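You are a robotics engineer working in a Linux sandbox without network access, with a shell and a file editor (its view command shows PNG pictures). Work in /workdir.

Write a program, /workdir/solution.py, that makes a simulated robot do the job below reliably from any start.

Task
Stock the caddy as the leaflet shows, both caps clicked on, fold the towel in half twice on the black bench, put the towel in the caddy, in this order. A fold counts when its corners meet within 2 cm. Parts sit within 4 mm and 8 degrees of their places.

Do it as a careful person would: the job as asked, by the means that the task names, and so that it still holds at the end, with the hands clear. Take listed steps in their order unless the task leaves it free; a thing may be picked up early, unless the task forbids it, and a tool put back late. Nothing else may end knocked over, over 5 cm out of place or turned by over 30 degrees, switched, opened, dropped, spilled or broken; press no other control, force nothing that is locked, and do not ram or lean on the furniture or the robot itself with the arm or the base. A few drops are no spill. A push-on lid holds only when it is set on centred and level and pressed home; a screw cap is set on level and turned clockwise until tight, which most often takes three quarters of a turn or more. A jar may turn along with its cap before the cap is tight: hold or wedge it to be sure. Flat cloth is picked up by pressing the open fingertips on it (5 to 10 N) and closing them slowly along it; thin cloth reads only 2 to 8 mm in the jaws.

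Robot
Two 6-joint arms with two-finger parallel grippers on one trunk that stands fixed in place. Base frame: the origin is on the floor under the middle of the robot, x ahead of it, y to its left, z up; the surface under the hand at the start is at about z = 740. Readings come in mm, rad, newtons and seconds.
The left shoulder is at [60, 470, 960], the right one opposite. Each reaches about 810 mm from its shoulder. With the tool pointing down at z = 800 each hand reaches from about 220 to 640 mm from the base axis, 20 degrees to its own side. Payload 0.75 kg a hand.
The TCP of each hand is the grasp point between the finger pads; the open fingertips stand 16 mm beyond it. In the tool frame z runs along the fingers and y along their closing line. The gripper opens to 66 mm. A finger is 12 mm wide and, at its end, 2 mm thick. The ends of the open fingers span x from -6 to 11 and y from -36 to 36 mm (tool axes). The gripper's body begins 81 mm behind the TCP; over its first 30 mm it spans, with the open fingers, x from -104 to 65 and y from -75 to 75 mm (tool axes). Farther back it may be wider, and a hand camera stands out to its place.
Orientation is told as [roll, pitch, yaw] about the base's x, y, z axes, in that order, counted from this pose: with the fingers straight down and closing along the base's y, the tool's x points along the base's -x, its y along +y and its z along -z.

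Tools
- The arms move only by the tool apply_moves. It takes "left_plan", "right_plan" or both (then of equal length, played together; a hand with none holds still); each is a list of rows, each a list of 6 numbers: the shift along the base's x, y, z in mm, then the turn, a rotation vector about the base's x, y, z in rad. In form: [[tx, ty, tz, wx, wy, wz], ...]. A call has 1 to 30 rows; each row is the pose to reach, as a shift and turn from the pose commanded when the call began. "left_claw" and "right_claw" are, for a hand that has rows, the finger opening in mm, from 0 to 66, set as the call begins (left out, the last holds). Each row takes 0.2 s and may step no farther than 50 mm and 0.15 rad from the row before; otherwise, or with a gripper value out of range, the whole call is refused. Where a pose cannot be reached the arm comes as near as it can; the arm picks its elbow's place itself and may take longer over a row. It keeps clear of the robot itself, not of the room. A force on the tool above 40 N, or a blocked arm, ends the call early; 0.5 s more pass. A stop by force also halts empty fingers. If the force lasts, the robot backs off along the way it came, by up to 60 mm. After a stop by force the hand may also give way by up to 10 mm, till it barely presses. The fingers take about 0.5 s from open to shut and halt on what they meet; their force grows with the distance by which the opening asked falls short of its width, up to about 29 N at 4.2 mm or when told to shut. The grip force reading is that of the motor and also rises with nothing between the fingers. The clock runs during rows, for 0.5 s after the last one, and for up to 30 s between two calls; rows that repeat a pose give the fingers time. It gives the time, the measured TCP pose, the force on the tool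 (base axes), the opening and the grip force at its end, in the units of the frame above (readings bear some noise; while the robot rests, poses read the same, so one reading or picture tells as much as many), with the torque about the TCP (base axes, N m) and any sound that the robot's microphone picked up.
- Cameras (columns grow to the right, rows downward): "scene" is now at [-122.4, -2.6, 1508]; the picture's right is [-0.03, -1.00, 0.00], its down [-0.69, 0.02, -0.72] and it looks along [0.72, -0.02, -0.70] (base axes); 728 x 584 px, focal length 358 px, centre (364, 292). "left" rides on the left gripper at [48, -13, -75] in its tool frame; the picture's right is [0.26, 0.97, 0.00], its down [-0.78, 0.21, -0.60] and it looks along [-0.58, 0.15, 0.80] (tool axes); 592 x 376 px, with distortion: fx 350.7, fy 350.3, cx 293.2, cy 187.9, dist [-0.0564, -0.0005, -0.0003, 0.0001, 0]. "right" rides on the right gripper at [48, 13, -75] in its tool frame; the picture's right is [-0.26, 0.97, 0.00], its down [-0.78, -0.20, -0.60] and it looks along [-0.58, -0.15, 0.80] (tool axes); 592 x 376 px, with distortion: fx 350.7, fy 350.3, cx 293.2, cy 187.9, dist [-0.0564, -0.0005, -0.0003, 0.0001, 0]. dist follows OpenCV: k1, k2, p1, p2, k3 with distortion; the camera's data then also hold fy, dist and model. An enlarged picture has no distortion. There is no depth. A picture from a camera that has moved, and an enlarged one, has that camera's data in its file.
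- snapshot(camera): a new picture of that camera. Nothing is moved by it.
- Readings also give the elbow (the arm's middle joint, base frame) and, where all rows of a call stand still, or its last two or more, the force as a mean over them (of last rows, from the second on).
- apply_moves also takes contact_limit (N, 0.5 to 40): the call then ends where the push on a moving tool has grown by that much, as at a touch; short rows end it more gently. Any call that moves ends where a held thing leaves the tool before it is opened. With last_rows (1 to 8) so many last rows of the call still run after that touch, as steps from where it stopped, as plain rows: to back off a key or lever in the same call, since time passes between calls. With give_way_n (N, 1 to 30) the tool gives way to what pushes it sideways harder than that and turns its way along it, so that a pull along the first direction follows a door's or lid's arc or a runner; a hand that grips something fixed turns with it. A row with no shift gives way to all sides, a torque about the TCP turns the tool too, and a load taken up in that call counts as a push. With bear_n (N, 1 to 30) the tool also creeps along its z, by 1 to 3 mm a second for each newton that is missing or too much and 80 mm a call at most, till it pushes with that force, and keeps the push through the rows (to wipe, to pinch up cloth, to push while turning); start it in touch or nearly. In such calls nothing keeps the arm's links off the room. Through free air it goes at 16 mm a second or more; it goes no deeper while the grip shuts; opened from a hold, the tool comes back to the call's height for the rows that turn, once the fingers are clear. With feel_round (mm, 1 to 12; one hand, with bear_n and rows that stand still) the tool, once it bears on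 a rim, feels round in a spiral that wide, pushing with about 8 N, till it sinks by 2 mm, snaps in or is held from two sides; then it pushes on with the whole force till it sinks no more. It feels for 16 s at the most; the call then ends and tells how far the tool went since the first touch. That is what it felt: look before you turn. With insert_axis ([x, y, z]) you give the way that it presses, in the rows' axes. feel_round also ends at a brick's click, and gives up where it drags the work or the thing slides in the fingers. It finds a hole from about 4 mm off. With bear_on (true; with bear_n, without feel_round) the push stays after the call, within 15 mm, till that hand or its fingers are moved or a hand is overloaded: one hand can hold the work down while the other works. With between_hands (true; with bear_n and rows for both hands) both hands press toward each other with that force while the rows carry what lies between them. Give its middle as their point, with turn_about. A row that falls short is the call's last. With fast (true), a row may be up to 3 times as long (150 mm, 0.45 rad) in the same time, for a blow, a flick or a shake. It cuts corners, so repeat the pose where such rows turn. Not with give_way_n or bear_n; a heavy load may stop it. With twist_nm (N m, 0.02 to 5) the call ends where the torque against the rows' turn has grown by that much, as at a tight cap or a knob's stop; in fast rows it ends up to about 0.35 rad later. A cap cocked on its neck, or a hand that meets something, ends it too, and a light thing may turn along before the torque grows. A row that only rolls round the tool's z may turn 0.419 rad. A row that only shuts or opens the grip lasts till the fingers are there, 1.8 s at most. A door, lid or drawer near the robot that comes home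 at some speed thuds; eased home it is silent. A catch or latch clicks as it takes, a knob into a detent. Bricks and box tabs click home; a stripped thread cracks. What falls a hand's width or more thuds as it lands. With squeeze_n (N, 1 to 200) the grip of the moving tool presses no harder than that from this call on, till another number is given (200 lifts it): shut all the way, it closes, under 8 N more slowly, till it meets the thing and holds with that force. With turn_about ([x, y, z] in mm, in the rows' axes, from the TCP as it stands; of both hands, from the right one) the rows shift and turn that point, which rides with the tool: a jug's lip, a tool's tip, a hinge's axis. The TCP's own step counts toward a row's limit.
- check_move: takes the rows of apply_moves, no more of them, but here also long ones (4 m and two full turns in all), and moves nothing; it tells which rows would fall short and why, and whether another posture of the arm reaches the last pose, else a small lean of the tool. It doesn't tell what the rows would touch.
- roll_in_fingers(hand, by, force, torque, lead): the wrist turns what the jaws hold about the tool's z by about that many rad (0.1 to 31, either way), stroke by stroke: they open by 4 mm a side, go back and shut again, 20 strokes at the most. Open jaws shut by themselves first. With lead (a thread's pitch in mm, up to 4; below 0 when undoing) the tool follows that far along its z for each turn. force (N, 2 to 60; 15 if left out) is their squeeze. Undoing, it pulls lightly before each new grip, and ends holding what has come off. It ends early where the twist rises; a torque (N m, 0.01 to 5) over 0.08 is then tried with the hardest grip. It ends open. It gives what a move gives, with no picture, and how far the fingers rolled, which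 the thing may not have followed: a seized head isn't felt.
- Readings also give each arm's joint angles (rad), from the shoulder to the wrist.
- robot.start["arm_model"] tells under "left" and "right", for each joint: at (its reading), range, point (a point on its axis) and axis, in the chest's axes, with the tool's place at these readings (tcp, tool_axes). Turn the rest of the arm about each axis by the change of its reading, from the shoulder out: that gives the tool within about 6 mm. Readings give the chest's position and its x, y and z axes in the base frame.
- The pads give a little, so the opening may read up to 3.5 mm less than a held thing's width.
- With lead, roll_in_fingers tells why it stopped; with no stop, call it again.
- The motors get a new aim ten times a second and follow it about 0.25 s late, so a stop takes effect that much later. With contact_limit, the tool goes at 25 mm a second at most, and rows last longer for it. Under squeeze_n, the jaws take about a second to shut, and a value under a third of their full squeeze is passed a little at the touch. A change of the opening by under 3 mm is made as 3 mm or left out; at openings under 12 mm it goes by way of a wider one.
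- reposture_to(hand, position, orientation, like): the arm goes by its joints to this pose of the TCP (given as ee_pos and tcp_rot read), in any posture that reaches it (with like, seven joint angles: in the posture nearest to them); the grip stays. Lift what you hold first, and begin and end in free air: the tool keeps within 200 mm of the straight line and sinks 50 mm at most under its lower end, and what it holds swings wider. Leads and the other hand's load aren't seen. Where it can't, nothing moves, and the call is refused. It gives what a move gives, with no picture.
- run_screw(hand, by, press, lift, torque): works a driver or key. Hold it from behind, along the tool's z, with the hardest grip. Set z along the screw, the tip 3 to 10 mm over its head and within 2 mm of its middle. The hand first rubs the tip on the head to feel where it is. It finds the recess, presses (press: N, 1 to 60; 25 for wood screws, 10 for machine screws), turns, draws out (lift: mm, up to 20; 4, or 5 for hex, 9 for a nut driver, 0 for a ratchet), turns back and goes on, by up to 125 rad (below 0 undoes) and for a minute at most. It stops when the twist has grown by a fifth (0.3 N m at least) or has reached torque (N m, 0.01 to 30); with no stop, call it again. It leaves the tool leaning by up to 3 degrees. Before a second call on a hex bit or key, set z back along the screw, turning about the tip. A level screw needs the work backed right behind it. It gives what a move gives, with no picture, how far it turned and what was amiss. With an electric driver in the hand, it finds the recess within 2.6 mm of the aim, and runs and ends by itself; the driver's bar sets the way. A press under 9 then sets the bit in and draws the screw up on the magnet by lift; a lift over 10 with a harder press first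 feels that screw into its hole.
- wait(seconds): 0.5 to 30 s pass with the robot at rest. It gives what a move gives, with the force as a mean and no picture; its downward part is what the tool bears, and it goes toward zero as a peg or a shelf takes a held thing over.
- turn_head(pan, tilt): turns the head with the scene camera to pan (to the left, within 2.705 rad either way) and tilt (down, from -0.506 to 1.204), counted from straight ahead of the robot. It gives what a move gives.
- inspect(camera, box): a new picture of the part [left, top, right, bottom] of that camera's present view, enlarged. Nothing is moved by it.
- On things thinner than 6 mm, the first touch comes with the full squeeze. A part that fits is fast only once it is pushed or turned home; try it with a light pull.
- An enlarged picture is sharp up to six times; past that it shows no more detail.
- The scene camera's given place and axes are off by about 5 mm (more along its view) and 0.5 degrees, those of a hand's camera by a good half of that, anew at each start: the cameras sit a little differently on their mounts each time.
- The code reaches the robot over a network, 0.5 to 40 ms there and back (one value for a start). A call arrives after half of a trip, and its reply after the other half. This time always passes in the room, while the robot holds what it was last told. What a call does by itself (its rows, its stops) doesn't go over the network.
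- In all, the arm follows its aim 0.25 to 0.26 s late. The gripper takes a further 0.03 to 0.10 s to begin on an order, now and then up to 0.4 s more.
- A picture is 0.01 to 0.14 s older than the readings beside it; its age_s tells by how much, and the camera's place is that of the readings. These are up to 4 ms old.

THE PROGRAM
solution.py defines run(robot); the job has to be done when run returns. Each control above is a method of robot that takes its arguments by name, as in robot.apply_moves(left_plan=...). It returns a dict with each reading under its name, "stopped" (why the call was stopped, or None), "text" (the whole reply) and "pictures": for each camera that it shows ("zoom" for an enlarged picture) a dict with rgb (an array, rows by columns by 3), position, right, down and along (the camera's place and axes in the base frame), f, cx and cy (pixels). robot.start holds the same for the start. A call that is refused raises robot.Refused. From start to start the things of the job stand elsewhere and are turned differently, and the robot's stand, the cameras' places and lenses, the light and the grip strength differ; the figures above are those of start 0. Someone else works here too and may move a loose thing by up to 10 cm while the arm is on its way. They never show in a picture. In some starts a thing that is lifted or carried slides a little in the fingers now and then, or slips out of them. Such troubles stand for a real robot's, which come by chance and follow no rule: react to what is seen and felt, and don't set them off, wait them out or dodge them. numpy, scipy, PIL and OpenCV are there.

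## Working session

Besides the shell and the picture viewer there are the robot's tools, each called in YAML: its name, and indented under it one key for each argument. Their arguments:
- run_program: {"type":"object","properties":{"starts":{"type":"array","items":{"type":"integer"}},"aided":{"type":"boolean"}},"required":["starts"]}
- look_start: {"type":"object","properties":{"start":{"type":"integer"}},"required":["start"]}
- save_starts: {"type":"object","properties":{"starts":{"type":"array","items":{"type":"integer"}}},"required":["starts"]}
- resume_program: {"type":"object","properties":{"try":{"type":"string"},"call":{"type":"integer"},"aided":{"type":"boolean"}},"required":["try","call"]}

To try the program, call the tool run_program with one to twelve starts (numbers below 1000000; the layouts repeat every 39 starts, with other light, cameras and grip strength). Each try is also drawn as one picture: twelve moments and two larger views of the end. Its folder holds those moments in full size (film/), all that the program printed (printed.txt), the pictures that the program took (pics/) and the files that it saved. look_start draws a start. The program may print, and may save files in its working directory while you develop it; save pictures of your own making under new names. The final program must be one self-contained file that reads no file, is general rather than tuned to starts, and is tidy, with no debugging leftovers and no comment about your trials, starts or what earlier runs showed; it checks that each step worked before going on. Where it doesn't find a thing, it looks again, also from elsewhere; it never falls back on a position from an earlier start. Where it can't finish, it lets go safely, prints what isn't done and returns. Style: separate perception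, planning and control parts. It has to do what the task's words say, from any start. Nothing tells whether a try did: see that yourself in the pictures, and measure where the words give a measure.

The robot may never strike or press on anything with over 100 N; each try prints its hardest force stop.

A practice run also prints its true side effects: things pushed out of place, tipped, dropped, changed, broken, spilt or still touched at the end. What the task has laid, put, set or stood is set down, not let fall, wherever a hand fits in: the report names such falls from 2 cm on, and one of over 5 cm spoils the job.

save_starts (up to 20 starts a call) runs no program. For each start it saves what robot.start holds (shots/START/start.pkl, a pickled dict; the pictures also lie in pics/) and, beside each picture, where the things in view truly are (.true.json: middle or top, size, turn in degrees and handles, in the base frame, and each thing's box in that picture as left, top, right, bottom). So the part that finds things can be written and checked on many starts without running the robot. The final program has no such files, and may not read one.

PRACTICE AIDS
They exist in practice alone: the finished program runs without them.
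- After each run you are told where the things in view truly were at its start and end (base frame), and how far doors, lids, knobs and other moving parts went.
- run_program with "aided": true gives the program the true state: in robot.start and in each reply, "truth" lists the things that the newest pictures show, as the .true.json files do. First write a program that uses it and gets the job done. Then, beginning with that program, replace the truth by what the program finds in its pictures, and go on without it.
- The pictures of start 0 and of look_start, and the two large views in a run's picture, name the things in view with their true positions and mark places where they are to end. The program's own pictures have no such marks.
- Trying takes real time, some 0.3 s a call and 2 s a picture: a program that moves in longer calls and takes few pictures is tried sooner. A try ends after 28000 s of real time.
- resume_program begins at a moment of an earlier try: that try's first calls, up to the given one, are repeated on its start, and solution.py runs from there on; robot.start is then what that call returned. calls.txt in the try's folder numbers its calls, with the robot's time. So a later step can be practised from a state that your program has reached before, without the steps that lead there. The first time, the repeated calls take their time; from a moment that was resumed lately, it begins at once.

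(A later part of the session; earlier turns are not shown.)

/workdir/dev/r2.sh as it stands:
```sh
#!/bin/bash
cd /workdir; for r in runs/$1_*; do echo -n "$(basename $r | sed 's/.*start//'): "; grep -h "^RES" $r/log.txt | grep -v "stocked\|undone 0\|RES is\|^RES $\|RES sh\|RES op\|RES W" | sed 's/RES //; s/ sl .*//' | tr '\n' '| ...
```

run_program:
  starts: [3006,3005,3,18,32,36,26,23,1,6,29,12]
  aided: true

```text
start 3006: the program ran to its end; ended at 566 s after 507 calls; force stops 0; side effects: none; picture: runs/084_start3006/film.png
truly, at the start (base frame, mm): round brush middle [304.0, 242.0, 768.0], turned -52.0 degrees; red tape roll middle [310.0, 378.0, 749.0], turned -46.0 degrees; blue tape roll middle [644.0, 268.0, 749.0], turned -20.0 degrees; waste bag roll middle [240.0, 462.0, 770.0], turned 151.0 degrees; peg cap middle [223.0, 308.0, 748.0], turned -29.0 degrees; peg cap middle [552.0, 327.0, 748.0], turned 95.0 degrees; towel middle [369.0, -27.0, 743.0], its own corners [[236.0, 195.0, 743.0], [201.0, -206.0, 743.0], [496.0, -241.0, 743.0], [531.0, 159.0, 743.0]], 100% lying open; black bench top [514.0, -30.0, 740.0], turned 0.0 degrees; caddy top [360.0, -375.0, 744.0], turned -90.0 degrees
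truly, at the end (base frame, mm): round brush middle [518.0, -305.0, 780.0], turned -115.0 degrees; red tape roll middle [521.0, -380.0, 779.0], turned -139.0 degrees; blue tape roll middle [522.0, -381.0, 798.0], turned -113.0 degrees; waste bag roll middle [522.0, -450.0, 800.0], turned 31.0 degrees; peg cap middle [523.0, -451.0, 840.0], turned -152.0 degrees; peg cap middle [521.0, -381.0, 818.0], turned -1.0 degrees; towel middle [356.0, -397.0, 758.0], its own corners [[271.0, -330.0, 760.0], [310.0, -305.0, 747.0], [267.0, -323.0, 747.0], [265.0, -297.0, 754.0]], 29% lying open; black bench top [514.0, -30.0, 740.0], turned 0.0 degrees; caddy top [359.0, -380.0, 744.0], turned -89.0 degrees; caddy middle [397.0, -379.0, 790.0], turned -89.0 degrees; leaflet middle [740.0, -407.0, 873.0], turned -91.0 degrees
Setback: the fingers did not catch the towel cleanly
The caddy is stocked and the folded towel lies in it.

start 3005: the program ran to its end; ended at 538 s after 500 calls; force stops 0; side effects: none; picture: runs/084_start3005/film.png
truly, at the start (base frame, mm): round brush middle [382.0, 295.0, 768.0], turned -23.0 degrees; red tape roll middle [591.0, 273.0, 749.0], turned -155.0 degrees; blue tape roll middle [672.0, 181.0, 749.0], turned -140.0 degrees; waste bag roll middle [428.0, 358.0, 770.0], turned 84.0 degrees; peg cap middle [426.0, 180.0, 748.0], turned -177.0 degrees; peg cap middle [278.0, 208.0, 748.0], turned 72.0 degrees; towel middle [439.0, -71.0, 743.0], its own corners [[287.0, 138.0, 743.0], [288.0, -265.0, 743.0], [585.0, -274.0, 743.0], [584.0, 129.0, 743.0]], 100% lying open; black bench top [564.0, -80.0, 740.0], turned 0.0 degrees; caddy top [410.0, -425.0, 744.0], turned -90.0 degrees
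truly, at the end (base frame, mm): round brush middle [570.0, -353.0, 780.0], turned -100.0 degrees; red tape roll middle [572.0, -430.0, 779.0], turned 112.0 degrees; blue tape roll middle [573.0, -429.0, 798.0], turned 131.0 degrees; waste bag roll middle [573.0, -499.0, 800.0], turned -20.0 degrees; peg cap middle [572.0, -429.0, 818.0], turned 109.0 degrees; peg cap middle [572.0, -499.0, 840.0], turned 2.0 degrees; towel middle [400.0, -428.0, 757.0], its own corners [[321.0, -349.0, 767.0], [322.0, -351.0, 747.0], [315.0, -340.0, 752.0], [312.0, -344.0, 759.0]], 27% lying open; black bench top [564.0, -80.0, 740.0], turned 0.0 degrees; caddy top [410.0, -425.0, 744.0], turned -90.0 degrees; caddy middle [448.0, -425.0, 790.0], turned -90.0 degrees
The caddy is stocked and the folded towel lies in it.

start 3: the program ran to its end; ended at 553 s after 510 calls; force stops 0; side effects: none; picture: runs/084_start3/film.png
truly, at the start (base frame, mm): round brush middle [304.0, 242.0, 768.0], turned -52.0 degrees; red tape roll middle [310.0, 378.0, 749.0], turned -46.0 degrees; blue tape roll middle [644.0, 268.0, 749.0], turned -20.0 degrees; waste bag roll middle [240.0, 462.0, 770.0], turned 151.0 degrees; peg cap middle [223.0, 308.0, 748.0], turned -29.0 degrees; peg cap middle [552.0, 327.0, 748.0], turned 95.0 degrees; towel middle [369.0, -27.0, 743.0], its own corners [[236.0, 195.0, 743.0], [201.0, -206.0, 743.0], [496.0, -241.0, 743.0], [531.0, 159.0, 743.0]], 100% lying open; black bench top [514.0, -30.0, 740.0], turned 0.0 degrees; caddy top [360.0, -375.0, 744.0], turned -90.0 degrees; caddy middle [398.0, -375.0, 790.0], turned -90.0 degrees
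truly, at the end (base frame, mm): round brush middle [519.0, -303.0, 780.0], turned -113.0 degrees; red tape roll middle [522.0, -379.0, 779.0], turned -139.0 degrees; blue tape roll middle [522.0, -380.0, 798.0], turned -116.0 degrees; waste bag roll middle [522.0, -449.0, 800.0], turned 31.0 degrees; peg cap middle [521.0, -380.0, 818.0], turned -128.0 degrees; peg cap middle [522.0, -450.0, 840.0], turned -16.0 degrees; towel middle [361.0, -385.0, 757.0], its own corners [[272.0, -328.0, 766.0], [300.0, -295.0, 747.0], [264.0, -321.0, 747.0], [264.0, -294.0, 749.0]], 28% lying open; black bench top [514.0, -30.0, 740.0], turned 0.0 degrees; caddy top [359.0, -377.0, 744.0], turned -89.0 degrees; caddy middle [397.0, -377.0, 790.0], turned -89.0 degrees
Setback: the cap is not where it was
Setback: the fingers did not catch the towel cleanly
The caddy is stocked and the folded towel lies in it.

start 18: the program ran to its end; ended at 578 s after 510 calls; force stops 0; side effects: none; picture: runs/084_start18/film.png
truly, at the start (base frame, mm): round brush middle [349.0, 470.0, 768.0], turned -139.0 degrees; red tape roll middle [593.0, 269.0, 749.0], turned 174.0 degrees; blue tape roll middle [245.0, 227.0, 749.0], turned 11.0 degrees; waste bag roll middle [318.0, 216.0, 770.0], turned 42.0 degrees; peg cap middle [566.0, 190.0, 748.0], turned -123.0 degrees; peg cap middle [321.0, 313.0, 748.0], turned -5.0 degrees; towel middle [389.0, -21.0, 743.0], its own corners [[237.0, 188.0, 743.0], [238.0, -215.0, 743.0], [535.0, -224.0, 743.0], [534.0, 179.0, 743.0]], 100% lying open; black bench top [514.0, -30.0, 740.0], turned 0.0 degrees; caddy top [360.0, -375.0, 744.0], turned -90.0 degrees; caddy middle [398.0, -375.0, 790.0], turned -90.0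 degrees; leaflet middle [721.0, -337.0, 873.0], turned -91.0 degrees
truly, at the end (base frame, mm): round brush middle [522.0, -304.0, 780.0], turned 117.0 degrees; red tape roll middle [524.0, -379.0, 779.0], turned 84.0 degrees; blue tape roll middle [524.0, -379.0, 798.0], turned -56.0 degrees; waste bag roll middle [524.0, -449.0, 800.0], turned -29.0 degrees; peg cap middle [523.0, -379.0, 818.0], turned 157.0 degrees; peg cap middle [523.0, -449.0, 840.0], turned -89.0 degrees; towel middle [330.0, -386.0, 758.0], its own corners [[251.0, -309.0, 766.0], [256.0, -300.0, 747.0], [252.0, -292.0, 752.0], [246.0, -299.0, 759.0]], 27% lying open; black bench top [514.0, -30.0, 740.0], turned 0.0 degrees; caddy top [361.0, -376.0, 744.0], turned -90.0 degrees; caddy middle [399.0, -375.0, 790.0], turned -90.0 degrees; leaflet middle [721.0, -337.0, 873.0], turned -91.0 degrees
Setback: a move was cut short (stopped in row 6 (right hand): the held thing left the tool; the commanded pose is now the measured one)
The caddy is stocked and the folded towel lies in it.

start 32: the program ran to its end; ended at 538 s after 481 calls; force stops 0; side effects: none; picture: runs/084_start32/film.png
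truly, at the start (base frame, mm): round brush middle [355.0, 300.0, 768.0], turned -177.0 degrees; red tape roll middle [240.0, 232.0, 749.0], turned 104.0 degrees; blue tape roll middle [441.0, 380.0, 749.0], turned 118.0 degrees; waste bag roll middle [404.0, 223.0, 770.0], turned 135.0 degrees; peg cap middle [359.0, 405.0, 748.0], turned -56.0 degrees; peg cap middle [583.0, 207.0, 748.0], turned -145.0 degrees; towel middle [393.0, -95.0, 743.0], its own corners [[240.0, 113.0, 743.0], [242.0, -289.0, 743.0], [539.0, -297.0, 743.0], [537.0, 105.0, 743.0]], 100% lying open; black bench top [514.0, -80.0, 740.0], turned 0.0 degrees; caddy top [360.0, -425.0, 744.0], turned -90.0 degrees; caddy middle [398.0, -425.0, 790.0], turned -90.0 degrees
truly, at the end (base frame, mm): round brush middle [522.0, -353.0, 780.0], turned 99.0 degrees; red tape roll middle [523.0, -429.0, 779.0], turned 9.0 degrees; blue tape roll middle [523.0, -429.0, 798.0], turned 7.0 degrees; waste bag roll middle [521.0, -499.0, 800.0], turned 41.0 degrees; peg cap middle [522.0, -499.0, 840.0], turned -175.0 degrees; peg cap middle [522.0, -429.0, 818.0], turned 124.0 degrees; towel middle [364.0, -435.0, 757.0], its own corners [[289.0, -355.0, 767.0], [289.0, -350.0, 747.0], [283.0, -341.0, 752.0], [283.0, -347.0, 760.0]], 27% lying open; black bench top [514.0, -80.0, 740.0], turned 0.0 degrees; caddy top [360.0, -425.0, 744.0], turned -90.0 degrees; caddy middle [398.0, -425.0, 790.0], turned -90.0 degrees
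The caddy is stocked and the folded towel lies in it.

start 36: the program ran to its end; ended at 514 s after 471 calls; force stops 0; side effects: none; picture: runs/084_start36/film.png
truly, at the start (base frame, mm): round brush middle [288.0, 407.0, 768.0], turned -9.0 degrees; red tape roll middle [334.0, 327.0, 749.0], turned -116.0 degrees; blue tape roll middle [329.0, 232.0, 749.0], turned -76.0 degrees; waste bag roll middle [440.0, 351.0, 770.0], turned 137.0 degrees; peg cap middle [672.0, 186.0, 748.0], turned 80.0 degrees; peg cap middle [258.0, 285.0, 748.0], turned -100.0 degrees; towel middle [375.0, -35.0, 743.0], its own corners [[216.0, 169.0, 743.0], [229.0, -233.0, 743.0], [526.0, -233.0, 743.0], [513.0, 169.0, 743.0]], 100% lying open; black bench top [514.0, -30.0, 740.0], turned 0.0 degrees; caddy top [360.0, -375.0, 744.0], turned -90.0 degrees; caddy middle [398.0, -375.0, 790.0], turned -90.0 degrees
truly, at the end (base frame, mm): round brush middle [520.0, -302.0, 780.0], turned -99.0 degrees; red tape roll middle [523.0, -378.0, 779.0], turned 154.0 degrees; blue tape roll middle [523.0, -379.0, 798.0], turned -147.0 degrees; waste bag roll middle [522.0, -449.0, 800.0], turned 35.0 degrees; peg cap middle [522.0, -449.0, 840.0], turned -22.0 degrees; peg cap middle [522.0, -379.0, 818.0], turned -174.0 degrees; towel middle [359.0, -396.0, 760.0], its own corners [[265.0, -333.0, 765.0], [274.0, -331.0, 747.0], [269.0, -320.0, 751.0], [262.0, -324.0, 759.0]], 26% lying open; black bench top [514.0, -30.0, 740.0], turned 0.0 degrees; caddy top [360.0, -375.0, 744.0], turned -90.0 degrees; caddy middle [398.0, -375.0, 790.0], turned -90.0 degrees; leaflet middle [715.0, -346.0, 873.0], turned -90.0 degrees
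truly, parts that move: mailer tuck flap turns from 90 (shut) to 0 (open) degrees: -0 at the start, -0 to -0 on the way, -0 at the end
The caddy is stocked and the folded towel lies in it.

start 26: the program ran to its end; ended at 601 s after 527 calls; force stops 0; side effects: none; picture: runs/084_start26/film.png
truly, at the start (base frame, mm): round brush middle [318.0, 218.0, 768.0], turned 52.0 degrees; red tape roll middle [491.0, 274.0, 749.0], turned -162.0 degrees; blue tape roll middle [490.0, 405.0, 749.0], turned -164.0 degrees; waste bag roll middle [422.0, 269.0, 770.0], turned -80.0 degrees; peg cap middle [316.0, 344.0, 748.0], turned 76.0 degrees; peg cap middle [550.0, 197.0, 748.0], turned -121.0 degrees; towel middle [427.0, -93.0, 743.0], its own corners [[274.0, 115.0, 743.0], [276.0, -287.0, 743.0], [573.0, -295.0, 743.0], [571.0, 107.0, 743.0]], 100% lying open; black bench top [564.0, -80.0, 740.0], turned 0.0 degrees; caddy top [410.0, -425.0, 744.0], turned -90.0 degrees
truly, at the end (base frame, mm): round brush middle [570.0, -353.0, 780.0], turned 52.0 degrees; red tape roll middle [572.0, -429.0, 779.0], turned 104.0 degrees; blue tape roll middle [573.0, -429.0, 798.0], turned 87.0 degrees; waste bag roll middle [572.0, -499.0, 800.0], turned 178.0 degrees; peg cap middle [572.0, -429.0, 818.0], turned -16.0 degrees; peg cap middle [572.0, -499.0, 840.0], turned 140.0 degrees; towel middle [430.0, -443.0, 758.0], its own corners [[328.0, -399.0, 760.0], [369.0, -368.0, 747.0], [325.0, -383.0, 747.0], [322.0, -368.0, 757.0]], 28% lying open; black bench top [564.0, -80.0, 740.0], turned 0.0 degrees; caddy top [410.0, -425.0, 744.0], turned -90.0 degrees; caddy middle [448.0, -425.0, 790.0], turned -90.0 degrees
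Setback: the fingers did not catch the towel cleanly
Setback: the fingers did not catch the towel cleanly
The caddy is stocked and the folded towel lies in it.

start 23: the program ran to its end; ended at 542 s after 495 calls; force stops 0; side effects: none; picture: runs/084_start23/film.png
truly, at the start (base frame, mm): round brush middle [291.0, 258.0, 768.0], turned -108.0 degrees; red tape roll middle [744.0, 230.0, 749.0], turned -55.0 degrees; blue tape roll middle [450.0, 245.0, 749.0], turned 56.0 degrees; waste bag roll middle [440.0, 438.0, 770.0], turned -33.0 degrees; peg cap middle [629.0, 247.0, 748.0], turned -99.0 degrees; peg cap middle [562.0, 209.0, 748.0], turned -4.0 degrees; towel middle [432.0, -39.0, 743.0], its own corners [[295.0, 180.0, 743.0], [267.0, -221.0, 743.0], [563.0, -251.0, 743.0], [590.0, 150.0, 743.0]], 100% lying open; black bench top [564.0, -30.0, 740.0], turned 0.0 degrees; caddy top [410.0, -375.0, 744.0], turned -90.0 degrees; caddy middle [448.0, -375.0, 790.0], turned -90.0 degrees
truly, at the end (base frame, mm): round brush middle [570.0, -304.0, 780.0], turned -160.0 degrees; red tape roll middle [573.0, -379.0, 779.0], turned -150.0 degrees; blue tape roll middle [573.0, -379.0, 798.0], turned -18.0 degrees; waste bag roll middle [572.0, -448.0, 800.0], turned -140.0 degrees; peg cap middle [572.0, -449.0, 840.0], turned 169.0 degrees; peg cap middle [572.0, -379.0, 818.0], turned -81.0 degrees; towel middle [388.0, -384.0, 758.0], its own corners [[305.0, -314.0, 766.0], [309.0, -303.0, 747.0], [304.0, -294.0, 752.0], [300.0, -303.0, 760.0]], 27% lying open; black bench top [564.0, -30.0, 740.0], turned 0.0 degrees; caddy top [410.0, -375.0, 744.0], turned -90.0 degrees; caddy middle [448.0, -375.0, 790.0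], turned -90.0 degrees
The caddy is stocked and the folded towel lies in it.

start 1: the program ran to its end; ended at 562 s after 517 calls; force stops 0; side effects: none; picture: runs/084_start1/film.png
truly, at the start (base frame, mm): round brush middle [244.0, 275.0, 768.0], turned 168.0 degrees; red tape roll middle [540.0, 407.0, 749.0], turned -113.0 degrees; blue tape roll middle [335.0, 242.0, 749.0], turned -109.0 degrees; waste bag roll middle [310.0, 405.0, 770.0], turned 28.0 degrees; peg cap middle [614.0, 235.0, 748.0], turned -56.0 degrees; peg cap middle [620.0, 350.0, 748.0], turned 21.0 degrees; towel middle [419.0, -24.0, 743.0], its own corners [[274.0, 190.0, 743.0], [261.0, -212.0, 743.0], [557.0, -231.0, 743.0], [571.0, 170.0, 743.0]], 100% lying open; black bench top [514.0, -30.0, 740.0], turned 0.0 degrees; caddy top [360.0, -375.0, 744.0], turned -90.0 degrees; caddy middle [398.0, -375.0, 790.0], turned -90.0 degrees
truly, at the end (base frame, mm): round brush middle [520.0, -304.0, 780.0], turned 90.0 degrees; red tape roll middle [523.0, -379.0, 779.0], turned 145.0 degrees; blue tape roll middle [523.0, -379.0, 798.0], turned 175.0 degrees; waste bag roll middle [522.0, -449.0, 800.0], turned -61.0 degrees; peg cap middle [522.0, -379.0, 818.0], turned -142.0 degrees; peg cap middle [522.0, -449.0, 840.0], turned -86.0 degrees; towel middle [356.0, -387.0, 758.0], its own corners [[278.0, -301.0, 769.0], [280.0, -311.0, 747.0], [277.0, -299.0, 752.0], [271.0, -296.0, 759.0]], 27% lying open; black bench top [514.0, -30.0, 740.0], turned 0.0 degrees; caddy top [360.0, -375.0, 744.0], turned -90.0 degrees; caddy middle [398.0, -375.0, 790.0], turned -90.0 degrees; leaflet middle [713.0, -358.0, 873.0], turned -93.0 degrees
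Setback: the blue tape is not where it was
Setback: a move was cut short (stopped in row 10 (left hand): the held thing left the tool; the commanded pose is now the measured one)
The caddy is stocked and the folded towel lies in it.

start 6: the program ran to its end; ended at 541 s after 451 calls; force stops 0; side effects: none; picture: runs/084_start6/film.png
truly, at the start (base frame, mm): round brush middle [699.0, 375.0, 768.0], turned -165.0 degrees; red tape roll middle [469.0, 461.0, 749.0], turned -81.0 degrees; blue tape roll middle [371.0, 435.0, 749.0], turned -178.0 degrees; waste bag roll middle [388.0, 283.0, 770.0], turned -157.0 degrees; peg cap middle [521.0, 365.0, 748.0], turned -179.0 degrees; peg cap middle [519.0, 273.0, 748.0], turned -126.0 degrees; towel middle [546.0, 5.0, 743.0], its own corners [[395.0, 214.0, 743.0], [394.0, -188.0, 743.0], [691.0, -198.0, 743.0], [691.0, 204.0, 743.0]], 100% lying open; black bench top [664.0, -30.0, 740.0], turned 0.0 degrees; caddy top [510.0, -375.0, 744.0], turned -90.0 degrees
truly, at the end (base frame, mm): round brush middle [672.0, -304.0, 780.0], turned 122.0 degrees; red tape roll middle [672.0, -380.0, 779.0], turned -171.0 degrees; blue tape roll middle [673.0, -379.0, 798.0], turned 99.0 degrees; waste bag roll middle [672.0, -449.0, 800.0], turned 136.0 degrees; peg cap middle [672.0, -449.0, 840.0], turned 97.0 degrees; peg cap middle [672.0, -379.0, 818.0], turned 168.0 degrees; towel middle [501.0, -387.0, 758.0], its own corners [[414.0, -316.0, 766.0], [418.0, -313.0, 747.0], [414.0, -302.0, 752.0], [409.0, -308.0, 759.0]], 27% lying open; black bench top [664.0, -30.0, 740.0], turned 0.0 degrees; caddy top [510.0, -375.0, 744.0], turned -90.0 degrees; caddy middle [548.0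, -375.0, 790.0], turned -90.0 degrees
The caddy is stocked and the folded towel lies in it.

start 29: the program ran to its end; ended at 524 s after 494 calls; force stops 0; side effects: none; picture: runs/084_start29/film.png
truly, at the start (base frame, mm): round brush middle [705.0, 365.0, 768.0], turned -7.0 degrees; red tape roll middle [392.0, 317.0, 749.0], turned -15.0 degrees; blue tape roll middle [491.0, 342.0, 749.0], turned 130.0 degrees; waste bag roll middle [706.0, 205.0, 770.0], turned 45.0 degrees; peg cap middle [445.0, 459.0, 748.0], turned -48.0 degrees; peg cap middle [409.0, 246.0, 748.0], turned 16.0 degrees; towel middle [528.0, -31.0, 743.0], its own corners [[379.0, 180.0, 743.0], [374.0, -222.0, 743.0], [670.0, -236.0, 743.0], [676.0, 166.0, 743.0]], 100% lying open; black bench top [664.0, -30.0, 740.0], turned 0.0 degrees; caddy top [510.0, -375.0, 744.0], turned -90.0 degrees
truly, at the end (base frame, mm): round brush middle [671.0, -304.0, 780.0], turned -86.0 degrees; red tape roll middle [673.0, -380.0, 779.0], turned -89.0 degrees; blue tape roll middle [673.0, -380.0, 798.0], turned 50.0 degrees; waste bag roll middle [672.0, -448.0, 800.0], turned -31.0 degrees; peg cap middle [672.0, -379.0, 818.0], turned -143.0 degrees; peg cap middle [672.0, -449.0, 840.0], turned -56.0 degrees; towel middle [512.0, -393.0, 759.0], its own corners [[427.0, -320.0, 765.0], [431.0, -320.0, 747.0], [426.0, -308.0, 751.0], [423.0, -312.0, 759.0]], 26% lying open; black bench top [664.0, -30.0, 740.0], turned 0.0 degrees; caddy top [510.0, -375.0, 744.0], turned -90.0 degrees; caddy middle [548.0, -375.0, 790.0], turned -90.0 degrees
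The caddy is stocked and the folded towel lies in it.

start 12: the program ran to its end; ended at 531 s after 476 calls; force stops 0; side effects: none; picture: runs/084_start12/film.png
truly, at the start (base frame, mm): round brush middle [458.0, 405.0, 768.0], turned 3.0 degrees; red tape roll middle [364.0, 427.0, 749.0], turned -58.0 degrees; blue tape roll middle [367.0, 337.0, 749.0], turned -120.0 degrees; waste bag roll middle [699.0, 206.0, 770.0], turned 132.0 degrees; peg cap middle [619.0, 348.0, 748.0], turned -80.0 degrees; peg cap middle [559.0, 253.0, 748.0], turned -177.0 degrees; towel middle [540.0, -32.0, 743.0], its own corners [[376.0, 168.0, 743.0], [398.0, -233.0, 743.0], [695.0, -226.0, 743.0], [673.0, 175.0, 743.0]], 100% lying open; black bench top [614.0, -30.0, 740.0], turned 0.0 degrees; caddy top [460.0, -375.0, 744.0], turned -90.0 degrees; caddy middle [498.0, -375.0, 790.0], turned -90.0 degrees
truly, at the end (base frame, mm): round brush middle [620.0, -304.0, 780.0], turned -72.0 degrees; red tape roll middle [623.0, -379.0, 779.0], turned -141.0 degrees; blue tape roll middle [622.0, -380.0, 798.0], turned 169.0 degrees; waste bag roll middle [621.0, -449.0, 800.0], turned 57.0 degrees; peg cap middle [622.0, -449.0, 840.0], turned -167.0 degrees; peg cap middle [622.0, -379.0, 818.0], turned 117.0 degrees; towel middle [444.0, -391.0, 759.0], its own corners [[362.0, -313.0, 765.0], [368.0, -305.0, 747.0], [366.0, -300.0, 752.0], [366.0, -305.0, 759.0]], 25% lying open; black bench top [614.0, -30.0, 740.0], turned 0.0 degrees; caddy top [460.0, -375.0, 744.0], turned -90.0 degrees; caddy middle [498.0, -375.0, 790.0], turned -90.0 degrees
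The caddy is stocked and the folded towel lies in it.
```

```bash
cd /workdir; dev/r2.sh 084
```

```text
1: RES|FAIL 140 the blue tape is not where it was|FAIL 351  10 (left hand): the held thing le|F1 [9,-12] [3,-12]|2 17 [[0,-5],[3,-12],[5,-16]]|3 17 [[2,-10],[3,-12],[9,-15]]|
12: RES|F1 [-1,-11] [0,-9]|2 15 [[5,5],[1,-9],[1,-8]]|3 14 [[6,8],[2,-5],[2,0]]|
18: RES|FAIL 51  6 (right hand): the held thing le|F1 [7,-12] [1,-11]|2 14 [[-3,2],[2,-11],[3,-10]]|3 17 [[5,9],[4,-8],[10,-1]]|
23: RES|F1 [6,-11] [1,-10]|2 12 [[-4,-2],[1,-9],[2,-12]]|3 20 [[4,11],[5,-9],[9,0]]|
26: RES|F1 [3,-1] [49,-1]|FAIL 438 the fingers did not catch the towel cleanly|FAIL 461 the fingers did not catch the towel cleanly|2 48 [[43,14],[48,0],[40,-16]]|3 51 [[41,31],[44,15],[47,0]]|
29: RES|F1 [6,-11] [3,-11]|2 14 [[-1,-1],[3,-11],[4,-13]]|3 13 [[4,0],[5,-12],[8,-8]]|
3: RES|FAIL 252 the cap is not where it was|FAIL 405 the fingers did not catch the towel cleanly|F1 [6,14] [41,13]|2 43 [[26,33],[40,13],[27,-10]]|3 44 [[28,33],[36,26],[36,-1]]|
3005: RES|F1 [8,-14] [3,-13]|2 16 [[-3,-2],[4,-13],[4,-15]]|3 13 [[1,-2],[7,-11],[10,-7]]|
3006: RES|FAIL 410 the fingers did not catch the towel cleanly|F1 [10,7] [45,0]|2 45 [[37,13],[45,2],[37,-23]]|3 47 [[39,25],[43,18],[45,-8]]|
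32: RES|F1 [8,-11] [6,-9]|2 15 [[-3,2],[6,-10],[3,-10]]|3 15 [[-0,5],[6,-9],[6,-3]]|
36: RES|F1 [0,-13] [2,-12]|2 16 [[8,1],[3,-12],[9,-13]]|3 14 [[9,2],[5,-11],[12,-7]]|
6: RES|F1 [7,-11] [2,-10]|2 13 [[-2,-1],[2,-11],[4,-12]]|3 14 [[4,3],[4,-11],[9,-5]]|
```

```bash
cd /workdir && for s in 26 3006; do echo == $s; awk '/RES stocked/{f=1} f' runs/084_start$s/log.txt | awk '/RES F1/{print; exit} {print}' | cut -c1-230; done
```

```text
== 26
RES stocked 383 412 311
track [410.0, -435.7, 740.1] yaw -0.4 tilt 0.8 q 0.94 1.0 662 true [410.0, -425.0, 744.0] -90.0
towel [428.6, -101.7, 746.0] 411.8 309.8 0.99 corners [276.8, 104.5] [278.3, -296.5] [571.9, -304.8] [568.7, 93.0] true [[274.0, 116.0, 743.0], [276.0, -287.0, 743.0], [573.0, -295.0, 743.0], [571.0, 107.0, 743.0]]
 # 387 390.1 apply L [268.9, 80.8, 776.9] F [0.0, -0.6, 2.4] op 40.2 R [271.9, -251.1, 780.4] F [1.8, 1.2, 3.6] op 40.2 {'left_claw': 40.0, 'right_claw': 40.0} 
 # 388 390.8 apply L [267.5, 82.5, 773.7] F [3.4, -7.9, -3.9] op 40.2  
 # 389 391.5 apply L [268.6, 83.4, 776.9] F [1.4, -3.8, -5.4] op 40.2  
settled 2 [4.1, 1.42]
edge left [270.1, 84.2, 746.0] d 0.29
edge right [265.5, -253.8, 746.0] d 4.8
RES sh -0.3 -4.8
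 # 392 394.1 apply L [415.9, 85.0, 770.3] F [-3.9, 3.2, 2.8] op 54.2 R [411.1, -277.6, 773.9] F [-5.3, -3.1, 3.2] op 54.2 {'left_claw': 54.0, 'right_claw': 54.0} 
 # 393 394.8 apply L [416.8, 86.0, 769.3] F [4.9, -6.2, -4.3] op 54.2 R [415.7, -275.0, 775.9] F [-3.2, -3.1, 0.2] op 54.2  
 # 394 395.5 apply L [417.8, 85.2, 773.5] F [3.4, -4.9, -4.3] op 54.2  
settled 2 [2.63, 1.89]
edge left [419.4, 103.7, 746.0] d 0.23
edge right [413.8, -292.4, 746.0] d -2.03
 # 397 396.4 apply R [416.7, -273.9, 774.3] F [-5.9, -4.2, 3.0] op 54.2  
 # 398 397.2 apply R [415.4, -273.7, 772.4] F [1.2, 0.6, 2.7] op 54.2  
settled 2 [1.08, 1.09]
 # 399 398.1 apply L [419.9, 84.5, 764.3] F [-1.3, -0.5, 3.1] op 54.2 R [412.3, -273.6, 762.4] F [-5.4, -2.8, 3.4] op 54.2  
 # 400 399.6 apply L [420.4, 84.2, 761.9] F [-0.9, 1.4, 7.7] op 54.3 R [413.2, -273.1, 760.7] F [-7.0, -3.3, 8.3] op 54.2 {'bear_n': 3.0, 'insert_axis': [0.0, 0.0, -1.0]} 
pressed [1.8, -1.01, -1.1] [-1.32, 0.85, -2.3]
 # 401 405.6 apply L [420.2, 83.7, 761.5] F [0.0, -1.5, 7.3] op 5.2 R [414.6, -271.2, 761.1] F [-5.3, -1.6, 6.6] op 5.5 {'squeeze_n': 6, 'bear_n': 3.0, 'insert_axis': [0.0, 0.0, -1.0], 'left_claw': 0.0, 'right_claw': 0.0} 
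 # 402 406.5 apply L [420.2, 84.0, 761.6] F [-5.7, 5.1, 6.6] op 4.3 R [414.6, -271.0, 761.1] F [-3.1, -2.1, 6.6] op 4.5 {'left_claw': 0.0, 'right_claw': 0.0, 'squeeze_n': 200, 'bear_n': 3.0, 'insert_axis': [0.0, 0.0, -1.0]} 
 # 403 407.6 apply L [418.3, 86.5, 779.2] F [0.2, -0.5, -6.0] op 4.2 R [413.9, -270.8, 781.7] F [-0.5, 0.6, -5.4] op 4.5  
RES op 4.2 4.5
 # 404 408.4 repos L [421.6, 83.2, 786.1] F [-0.5, 0.7, -5.2] op 4.2 {'hand': 'left'} 
 # 405 409.1 repos R [416.0, -270.0, 785.2] F [0.8, 0.0, -6.2] op 4.5 {'hand': 'right'} 
 # 406 413.9 apply L [584.4, 345.1, 904.8] F [1.1, -1.0, 3.5] op 4.2 R [579.6, -17.0, 903.7] F [-11.5, -12.9, -0.7] op 4.5  
 # 407 418.3 apply L [360.1, 343.9, 760.6] F [2.7, 0.1, 4.9] op 4.3 R [351.6, -18.1, 757.4] F [1.2, 2.4, 1.4] op 4.5  
 # 408 419.4 apply R [350.3, -18.7, 755.0] F [1.8, 2.6, 2.3] op 24.4 {'right_claw': 24.0} 
 # 409 421.1 apply R [314.0, -67.8, 779.1] F [1.8, 8.2, -5.5] op 24.4  
 # 410 422.4 apply R [314.2, -69.2, 812.0] F [1.3, 4.9, -5.5] op 59.5 {'right_claw': 60.0} 
 # 411 423.6 apply L [359.6, 344.3, 760.6] F [1.8, 1.4, 4.0] op 23.0 {'left_claw': 24.0} 
 # 412 425.3 apply L [327.3, 393.1, 785.9] F [1.4, -2.3, -7.9] op 24.3  
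 # 413 426.6 apply L [325.4, 393.8, 821.0] F [0.9, -1.3, -5.8] op 60.3 {'left_claw': 60.0} 
 # 414 432.0 apply R [340.5, -478.9, 1030.5] F [-5.5, 2.4, -2.8] op 59.5  
 # 415 437.4 apply L [340.4, 479.7, 1030.8] F [-5.3, -0.5, -3.4] op 60.3  
towel [443.6, 157.1, 752.0] 392.0 165.8 0.48 corners [363.1, 343.9] [360.7, -32.7] [509.6, -38.1] [495.7, 352.2] true [[494.0, 370.0, 743.0], [466.0, -27.0, 743.0], [515.0, -28.0, 743.0], [497.0, 369.0, 749.0]]
RES is 392 166
RES F1 [3.0, -1.0] [49.0, -1.0]
== 3006
RES stocked 369 422 312
track [362.3, -380.8, 740.0] yaw -0.2 tilt 0.5 q 0.8 0.99 660 true [360.0, -375.0, 744.0] -90.0
towel [374.1, -25.5, 746.0] 420.9 311.8 1.0 corners [236.5, 195.5] [221.1, -211.0] [498.4, -243.4] [534.1, 158.7] true [[236.0, 195.0, 743.0], [201.0, -206.0, 743.0], [496.0, -241.0, 743.0], [531.0, 159.0, 743.0]]
 # 383 375.8 apply L [523.9, 113.3, 777.6] F [1.1, -1.3, 3.3] op 39.6 R [500.3, -206.0, 778.3] F [1.1, 0.8, 2.7] op 40.0 {'left_claw': 40.0, 'right_claw': 40.0} 
 # 384 376.6 apply L [524.3, 114.5, 777.3] F [4.6, -4.3, -0.3] op 39.6  
 # 385 377.3 apply L [525.8, 117.1, 777.5] F [-0.6, 0.1, -3.2] op 39.6  
settled 2 [2.18, 1.76]
edge left [531.7, 118.4, 746.0] d 3.97
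edge right [500.7, -209.1, 746.0] d -0.59
RES sh 3.9 -0.6
 # 388 380.0 apply L [380.0, 141.5, 776.6] F [1.5, -1.1, 3.0] op 53.6 R [349.1, -210.1, 776.4] F [2.6, 1.7, 3.1] op 53.6 {'left_claw': 54.0, 'right_claw': 54.0} 
 # 389 380.7 apply L [380.1, 142.0, 776.5] F [-0.3, -0.2, 2.0] op 53.6  
 # 390 381.4 apply L [381.5, 143.6, 775.5] F [2.7, -3.5, -0.3] op 53.6  
settled 2 [0.76, 0.92]
edge left [383.3, 161.4, 746.0] d -0.71
edge right [346.6, -227.8, 746.0] d -1.4
 # 393 382.3 apply L [381.3, 145.3, 771.1] F [1.5, -1.1, 3.0] op 53.6 R [347.9, -210.2, 772.0] F [-4.0, -4.1, 2.6] op 53.6  
 # 394 383.0 apply L [380.1, 142.7, 772.8] F [-4.2, 5.2, 0.4] op 53.6 R [348.8, -208.7, 772.7] F [-3.7, -4.0, -0.8] op 53.6  
settled 2 [0.88, 0.83]
 # 395 384.0 apply L [379.8, 141.4, 761.3] F [-2.8, 2.8, 2.8] op 53.6 R [349.7, -207.2, 763.4] F [-2.1, -0.1, 2.9] op 53.6  
 # 396 385.5 apply L [380.2, 141.0, 759.6] F [-5.6, 4.5, 8.7] op 53.3 R [349.9, -207.3, 760.0] F [-3.6, -2.8, 7.9] op 53.6 {'bear_n': 3.0, 'insert_axis': [0.0, 0.0, -1.0]} 
pressed [-0.66, -2.08, -3.4] [0.9, 2.15, -3.0]
 # 397 392.5 apply L [383.3, 141.2, 758.4] F [0.2, 1.6, 6.5] op 0.4 R [351.9, -206.2, 759.8] F [1.0, 0.1, 5.8] op 5.0 {'squeeze_n': 6, 'bear_n': 3.0, 'insert_axis': [0.0, 0.0, -1.0], 'left_claw': 0.0, 'right_claw': 0.0} 
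 # 398 394.0 apply L [383.3, 141.2, 758.3] F [0.2, 0.3, 6.4] op 0.4 R [351.6, -206.5, 759.9] F [-3.0, -3.6, 7.1] op 4.0 {'left_claw': 0.0, 'right_claw': 0.0, 'squeeze_n': 200, 'bear_n': 3.0, 'insert_axis': [0.0, 0.0, -1.0]} 
 # 399 395.1 apply L [379.9, 144.3, 777.0] F [0.7, -0.6, -4.7] op 0.0 R [349.6, -209.3, 780.6] F [-0.1, -0.7, -5.5] op 4.0  
RES op 0.0 4.0
 # 400 396.3 apply L [383.0, 142.5, 761.9] F [-6.6, 5.3, 2.6] op 0.0 R [352.4, -206.4, 764.1] F [-4.7, -5.1, 3.6] op 4.0  
 # 401 397.8 apply L [383.9, 141.2, 761.7] F [-1.4, 2.5, 2.9] op 54.4 {'left_claw': 54.0} 
 # 402 399.4 apply L [388.1, 191.8, 781.3] F [5.6, -6.2, -4.5] op 54.4  
 # 403 400.7 apply L [385.5, 194.3, 815.0] F [0.6, -1.8, -5.0] op 60.1 {'left_claw': 60.0} 
 # 404 402.0 apply R [352.8, -204.8, 763.6] F [-5.3, -5.2, 2.3] op 53.6 {'right_claw': 54.0} 
 # 405 403.6 apply R [342.1, -254.8, 784.2] F [4.9, 7.3, -5.8] op 53.3  
 # 406 404.9 apply R [341.8, -260.0, 818.5] F [-1.2, -0.4, -5.3] op 60.5 {'right_claw': 60.0} 
 # 407 410.2 apply L [336.1, 484.2, 1029.8] F [0.0, 0.3, -4.9] op 60.1  
 # 408 411.0 repos L [340.5, 481.9, 1035.5] F [-2.2, 0.4, -3.7] op 60.1 {'hand': 'left'} 
 # 409 415.8 apply R [337.5, -482.5, 1029.9] F [-0.3, 0.8, -4.9] op 60.5  
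 # 410 416.5 repos R [340.3, -482.0, 1034.0] F [-2.6, -0.2, -4.2] op 60.5 {'hand': 'right'} 
RES FAIL 410 the fingers did not catch the towel cleanly
PICF 411
track [361.4, -385.6, 740.0] yaw 0.9 tilt 0.6 q 0.78 0.96 661 true [359.0, -380.0, 744.0] -89.0
towel [365.7, -31.8, 746.0] 411.5 306.1 0.96 corners [226.4, 182.8] [224.2, -223.4] [476.7, -244.0] [523.5, 157.2] true [[226.0, 182.0, 743.0], [224.0, -219.0, 743.0], [476.0, -241.0, 743.0], [521.0, 157.0, 743.0]]
 # 415 422.2 apply L [513.7, 116.3, 772.4] F [-13.2, 9.6, 2.8] op 40.3 R [482.7, -207.2, 778.7] F [1.7, 1.1, 3.0] op 40.3 {'left_claw': 40.0, 'right_claw': 40.0} 
 # 416 422.9 apply L [516.9, 113.6, 778.6] F [6.0, -5.4, -4.0] op 40.3  
settled 1 [1.24, 0.32]
edge left [520.5, 117.2, 746.0] d 3.23
edge right [481.6, -209.9, 746.0] d -0.63
RES sh 3.2 -0.6
 # 419 425.6 apply L [370.4, 142.4, 773.9] F [-0.2, -0.1, 2.4] op 54.4 R [328.1, -206.9, 777.5] F [1.1, -0.7, 3.7] op 54.4 {'left_claw': 54.0, 'right_claw': 54.0} 
 # 420 426.3 apply L [371.4, 142.3, 775.0] F [-4.6, 4.1, 0.0] op 54.4 R [326.7, -207.0, 775.4] F [0.7, 1.8, 3.6] op 54.4  
settled 1 [1.45, 0.69]
edge left [373.8, 160.2, 746.0] d -0.69
edge right [325.2, -223.8, 746.0] d -1.96
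 # 423 427.1 apply L [372.6, 141.2, 773.5] F [-6.7, 5.6, 2.5] op 54.4 R [327.5, -205.9, 773.1] F [-4.9, -5.8, 2.0] op 54.4  
settled 1 [0.81, 0.95]
 # 424 428.1 apply L [373.0, 141.1, 763.2] F [-0.4, -3.1, 2.7] op 54.4 R [327.8, -203.8, 763.7] F [-4.3, -5.7, 2.5] op 54.4  
 # 425 430.1 apply L [374.5, 139.8, 759.0] F [-1.9, 0.5, 11.6] op 54.0 R [330.1, -201.6, 759.9] F [-6.1, -5.7, 11.1] op 53.3 {'bear_n': 6.0, 'insert_axis': [0.0, 0.0, -1.0]} 
pressed [2.12, -2.0, -4.0] [3.37, 3.75, -3.1]
 # 426 435.1 apply L [377.2, 141.3, 758.2] F [2.0, -2.0, 8.4] op 12.2 R [331.5, -198.2, 760.0] F [-1.9, -3.1, 8.5] op 15.5 {'squeeze_n': 6, 'bear_n': 6.0, 'insert_axis': [0.0, 0.0, -1.0], 'left_claw': 0.0, 'right_claw': 0.0} 
 # 427 436.0 apply L [376.5, 141.0, 758.3] F [-1.4, 1.0, 8.9] op 5.4 R [331.6, -198.2, 760.0] F [-2.5, -4.0, 9.1] op 6.8 {'left_claw': 0.0, 'right_claw': 0.0, 'squeeze_n': 200, 'bear_n': 6.0, 'insert_axis': [0.0, 0.0, -1.0]} 
 # 428 437.1 apply L [373.0, 145.3, 775.7] F [0.0, -1.4, -5.1] op 5.0 R [328.6, -200.3, 780.6] F [-0.5, -1.3, -5.5] op 6.8  
RES op 5.0 6.8
 # 429 437.9 repos L [378.0, 139.9, 781.2] F [-0.2, -0.3, -4.1] op 5.0 {'hand': 'left'} 
 # 430 438.6 repos R [333.0, -195.4, 783.5] F [-2.3, -0.8, -3.0] op 6.8 {'hand': 'right'} 
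 # 431 443.5 apply L [584.9, 320.7, 904.3] F [-1.3, 0.6, 3.1] op 5.0 R [583.9, -25.0, 902.8] F [-13.2, -13.1, -0.9] op 6.8  
 # 432 447.9 apply L [356.5, 321.5, 759.5] F [2.2, -0.4, 2.2] op 5.0 R [360.6, -28.8, 760.8] F [2.8, 2.3, 3.0] op 6.8  
 # 433 449.1 apply R [361.1, -29.0, 761.3] F [2.3, 3.5, 5.7] op 23.0 {'right_claw': 24.0} 
 # 434 450.8 apply R [325.6, -77.6, 785.1] F [2.3, 7.6, -5.4] op 24.1  
 # 435 452.1 apply R [325.4, -77.8, 819.0] F [2.1, 6.5, -4.7] op 60.1 {'right_claw': 60.0} 
 # 436 453.3 apply L [355.5, 322.0, 758.8] F [1.2, -0.7, 2.7] op 24.1 {'left_claw': 24.0} 
 # 437 455.0 apply L [322.4, 371.2, 784.0] F [1.3, -3.1, -7.2] op 24.1  
 # 438 456.4 apply L [321.3, 372.3, 819.4] F [-0.1, -0.7, -4.8] op 60.1 {'left_claw': 60.0} 
 # 439 461.8 apply R [339.9, -480.8, 1029.4] F [-6.4, 0.9, -3.3] op 60.1  
 # 440 467.1 apply L [340.3, 479.1, 1030.0] F [-5.1, -0.1, -3.4] op 60.1  
towel [441.6, 148.9, 752.0] 410.5 164.7 0.5 corners [378.8, 354.9] [342.5, -42.7] [490.2, -56.5] [524.5, 346.8] true [[511.0, 338.0, 743.0], [448.0, -56.0, 743.0], [493.0, -56.0, 743.0], [521.0, 345.0, 748.0]]
RES is 410 165
RES F1 [10.0, 7.0] [45.0, 0.0]
```

```bash
cd /workdir && for s in 26 3006 3; do grep -h "PIC1\|PICF\|RES stocked\|RES op\|RES sh\|^towel" runs/084_start$s/log.txt | cut -c1-250; echo; done; ls runs/084_start26/p | tail -42 | tr '\n' ' '
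```

```text
RES stocked 383 412 311
towel [428.6, -101.7, 746.0] 411.8 309.8 0.99 corners [276.8, 104.5] [278.3, -296.5] [571.9, -304.8] [568.7, 93.0] true [[274.0, 116.0, 743.0], [276.0, -287.0, 743.0], [573.0, -295.0, 743.0], [571.0, 107.0, 743.0]]
RES sh -0.3 -4.8
RES op 4.2 4.5
towel [443.6, 157.1, 752.0] 392.0 165.8 0.48 corners [363.1, 343.9] [360.7, -32.7] [509.6, -38.1] [495.7, 352.2] true [[494.0, 370.0, 743.0], [466.0, -27.0, 743.0], [515.0, -28.0, 743.0], [497.0, 369.0, 749.0]]
PIC1 417
towel [443.8, 157.1, 752.0] 392.3 165.3 0.48 corners [364.0, 344.2] [360.7, -32.7] [509.6, -38.1] [495.7, 352.2] true [[494.0, 370.0, 743.0], [466.0, -27.0, 743.0], [515.0, -28.0, 743.0], [497.0, 369.0, 749.0]]
RES op 8.7
PICF 439
towel [444.8, 168.9, 752.0] 397.8 159.4 0.48 corners [371.1, 364.1] [367.7, -25.1] [516.4, -20.7] [508.3, 364.8] true [[504.0, 381.0, 743.0], [474.0, -14.0, 743.0], [522.0, -11.0, 743.0], [510.0, 382.0, 749.0]]
RES op 10.8
PICF 462
towel [449.0, 181.5, 752.0] 399.0 159.4 0.49 corners [383.9, 380.0] [366.2, -10.3] [515.2, -10.7] [520.9, 375.6] true [[519.0, 390.0, 743.0], [473.0, -2.0, 743.0], [521.0, 0.0, 743.0], [522.0, 393.0, 749.0]]
RES op 7.9
towel [447.3, 97.9, 764.0] 205.8 171.6 0.25 corners [372.0, 197.1] [365.1, 9.3] [521.4, -11.9] [539.9, 178.8] true [[515.0, 29.0, 756.0], [472.0, 15.0, 743.0], [520.0, 15.0, 743.0], [512.0, -1.0, 755.0]]
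towel [447.3, 97.9, 764.0] 205.7 171.6 0.25 corners [372.0, 197.1] [364.6, 9.7] [521.4, -11.9] [539.1, 180.2] true [[515.0, 29.0, 756.0], [472.0, 15.0, 743.0], [520.0, 15.0, 743.0], [512.0, -1.0, 755.0]]
towel [432.3, 96.5, 764.0] 213.4 170.9 0.24 corners [378.4, 207.6] [346.5, 19.7] [495.7, -9.3] [532.4, 171.9] true [[373.0, 193.0, 756.0], [422.0, 204.0, 743.0], [376.0, 210.0, 743.0], [382.0, 223.0, 755.0]]
towel [432.2, 96.6, 764.0] 213.4 171.4 0.24 corners [378.4, 207.6] [346.5, 19.7] [495.7, -9.3] [532.4, 171.9] true [[373.0, 193.0, 756.0], [422.0, 204.0, 743.0], [376.0, 210.0, 743.0], [382.0, 223.0, 755.0]]
RES op 11.1
towel [440.5, -462.1, 764.0] 214.5 174.4 0.25 corners [331.4, -384.0] [407.8, -582.9] [524.8, -515.4] [479.3, -338.1] true [[328.0, -399.0, 760.0], [369.0, -368.0, 747.0], [325.0, -383.0, 747.0], [322.0, -368.0, 757.0]]

RES stocked 369 422 312
towel [374.1, -25.5, 746.0] 420.9 311.8 1.0 corners [236.5, 195.5] [221.1, -211.0] [498.4, -243.4] [534.1, 158.7] true [[236.0, 195.0, 743.0], [201.0, -206.0, 743.0], [496.0, -241.0, 743.0], [531.0, 159.0, 743.0]]
RES sh 3.9 -0.6
RES op 0.0 4.0
PICF 411
towel [365.7, -31.8, 746.0] 411.5 306.1 0.96 corners [226.4, 182.8] [224.2, -223.4] [476.7, -244.0] [523.5, 157.2] true [[226.0, 182.0, 743.0], [224.0, -219.0, 743.0], [476.0, -241.0, 743.0], [521.0, 157.0, 743.0]]
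RES sh 3.2 -0.6
RES op 5.0 6.8
towel [441.6, 148.9, 752.0] 410.5 164.7 0.5 corners [378.8, 354.9] [342.5, -42.7] [490.2, -56.5] [524.5, 346.8] true [[511.0, 338.0, 743.0], [448.0, -56.0, 743.0], [493.0, -56.0, 743.0], [521.0, 345.0, 748.0]]
PIC1 442
towel [441.6, 148.9, 752.0] 410.5 164.7 0.5 corners [378.8, 354.9] [342.5, -42.7] [490.2, -56.5] [524.5, 346.8] true [[511.0, 338.0, 743.0], [448.0, -56.0, 743.0], [493.0, -56.0, 743.0], [521.0, 345.0, 748.0]]
RES op 5.8
towel [435.1, 62.2, 764.0] 218.4 168.4 0.26 corners [369.1, 163.8] [349.2, -24.3] [501.5, -57.4] [529.2, 143.8] true [[493.0, -19.0, 758.0], [456.0, -32.0, 743.0], [501.0, -30.0, 743.0], [493.0, -55.0, 750.0]]
towel [435.1, 62.2, 764.0] 218.4 168.3 0.26 corners [369.1, 163.8] [348.7, -24.3] [501.5, -57.4] [529.2, 143.8] true [[493.0, -19.0, 758.0], [456.0, -32.0, 743.0], [501.0, -30.0, 743.0], [493.0, -55.0, 750.0]]
towel [424.9, 58.3, 764.0] 218.3 166.3 0.26 corners [376.9, 177.7] [319.3, -13.4] [471.5, -58.6] [529.7, 118.5] true [[371.0, 142.0, 757.0], [416.0, 150.0, 743.0], [371.0, 157.0, 743.0], [384.0, 180.0, 750.0]]
towel [424.9, 58.3, 764.0] 218.3 166.3 0.26 corners [376.9, 177.7] [319.3, -13.4] [471.5, -58.6] [529.7, 118.5] true [[371.0, 142.0, 757.0], [416.0, 150.0, 743.0], [371.0, 157.0, 743.0], [384.0, 180.0, 750.0]]
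RES op 10.1
towel [359.5, -413.0, 764.0] 218.9 173.8 0.25 corners [272.0, -307.3] [306.0, -520.0] [442.7, -479.6] [442.5, -309.4] true [[271.0, -330.0, 760.0], [310.0, -305.0, 747.0], [267.0, -323.0, 747.0], [265.0, -297.0, 754.0]]

PICF 253
RES stocked 358 422 301
towel [367.5, -21.7, 746.0] 415.2 307.5 0.98 corners [229.6, 194.3] [217.8, -205.9] [492.1, -236.3] [522.3, 160.2] true [[236.0, 195.0, 743.0], [201.0, -206.0, 743.0], [496.0, -241.0, 743.0], [531.0, 159.0, 743.0]]
RES sh 2.6 0.8
RES op 0.0 3.9
PICF 406
towel [366.3, -26.7, 746.0] 402.5 300.5 0.92 corners [238.6, 187.9] [220.1, -210.6] [465.8, -238.0] [527.6, 151.6] true [[245.0, 188.0, 743.0], [222.0, -212.0, 743.0], [469.0, -243.0, 743.0], [537.0, 150.0, 743.0]]
RES sh 2.7 0.8
RES op 3.9 5.1
towel [453.5, 149.0, 752.0] 409.0 164.7 0.49 corners [372.5, 344.4] [370.4, -45.2] [521.3, -41.0] [516.5, 351.8] true [[522.0, 339.0, 743.0], [492.0, -60.0, 743.0], [533.0, -47.0, 743.0], [528.0, 353.0, 747.0]]
PIC1 440
towel [453.5, 149.0, 752.0] 409.0 164.6 0.49 corners [372.5, 344.4] [370.4, -45.2] [521.3, -41.0] [516.5, 351.8] true [[522.0, 339.0, 743.0], [492.0, -60.0, 743.0], [533.0, -47.0, 743.0], [528.0, 353.0, 747.0]]
RES op 8.2
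towel [452.2, 70.6, 764.0] 212.4 167.5 0.25 corners [378.4, 165.1] [375.1, -27.8] [520.5, -42.4] [540.1, 155.6] true [[522.0, -4.0, 769.0], [496.0, -37.0, 743.0], [536.0, -24.0, 743.0], [523.0, -47.0, 747.0]]
towel [452.1, 70.0, 764.0] 211.3 167.5 0.25 corners [378.4, 165.1] [375.1, -27.8] [520.5, -42.4] [541.4, 154.2] true [[522.0, -4.0, 769.0], [496.0, -37.0, 743.0], [536.0, -24.0, 743.0], [523.0, -47.0, 747.0]]
towel [434.9, 68.1, 764.0] 216.2 166.5 0.24 corners [387.5, 181.0] [340.5, -8.8] [493.6, -46.4] [534.8, 130.8] true [[394.0, 140.0, 768.0], [433.0, 168.0, 743.0], [390.0, 164.0, 743.0], [406.0, 184.0, 746.0]]
towel [434.3, 68.0, 764.0] 216.3 166.4 0.24 corners [388.1, 181.1] [340.5, -8.8] [492.2, -46.3] [534.8, 130.8] true [[394.0, 140.0, 768.0], [433.0, 168.0, 743.0], [390.0, 164.0, 743.0], [406.0, 184.0, 746.0]]
RES op 8.6
towel [362.5, -389.3, 764.0] 216.0 169.8 0.24 corners [266.6, -295.6] [313.8, -500.1] [450.7, -453.1] [430.6, -279.5] true [[272.0, -328.0, 766.0], [300.0, -295.0, 747.0], [264.0, -321.0, 747.0], [264.0, -294.0, 749.0]]

447_left.json 447_left.png 462_zoom.json 462_zoom.png 463_zoom.json 463_zoom.png 464_zoom.json 464_zoom.png 465_zoom.json 465_zoom.png 469_left.json 469_left.png 471_left.json 471_left.png 479_zoom.json 479_zoom.png 486_zoom.json 486_zoom.png 487_zoom.json 487_zoom.png 488_zoom.json 488_zoom.png 489_zoom.json 489_zoom.png 490_zoom.json 490_zoom.png 499_zoom.json 499_zoom.png 500_zoom.json 500_zoom.png 501_zoom.json 501_zoom.png 502_zoom.json 502_zoom.png 503_zoom.json 503_zoom.png 507_right.json 507_right.png 526_zoom.json 526_zoom.png 527_zoom.json 527_zoom.png 
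```

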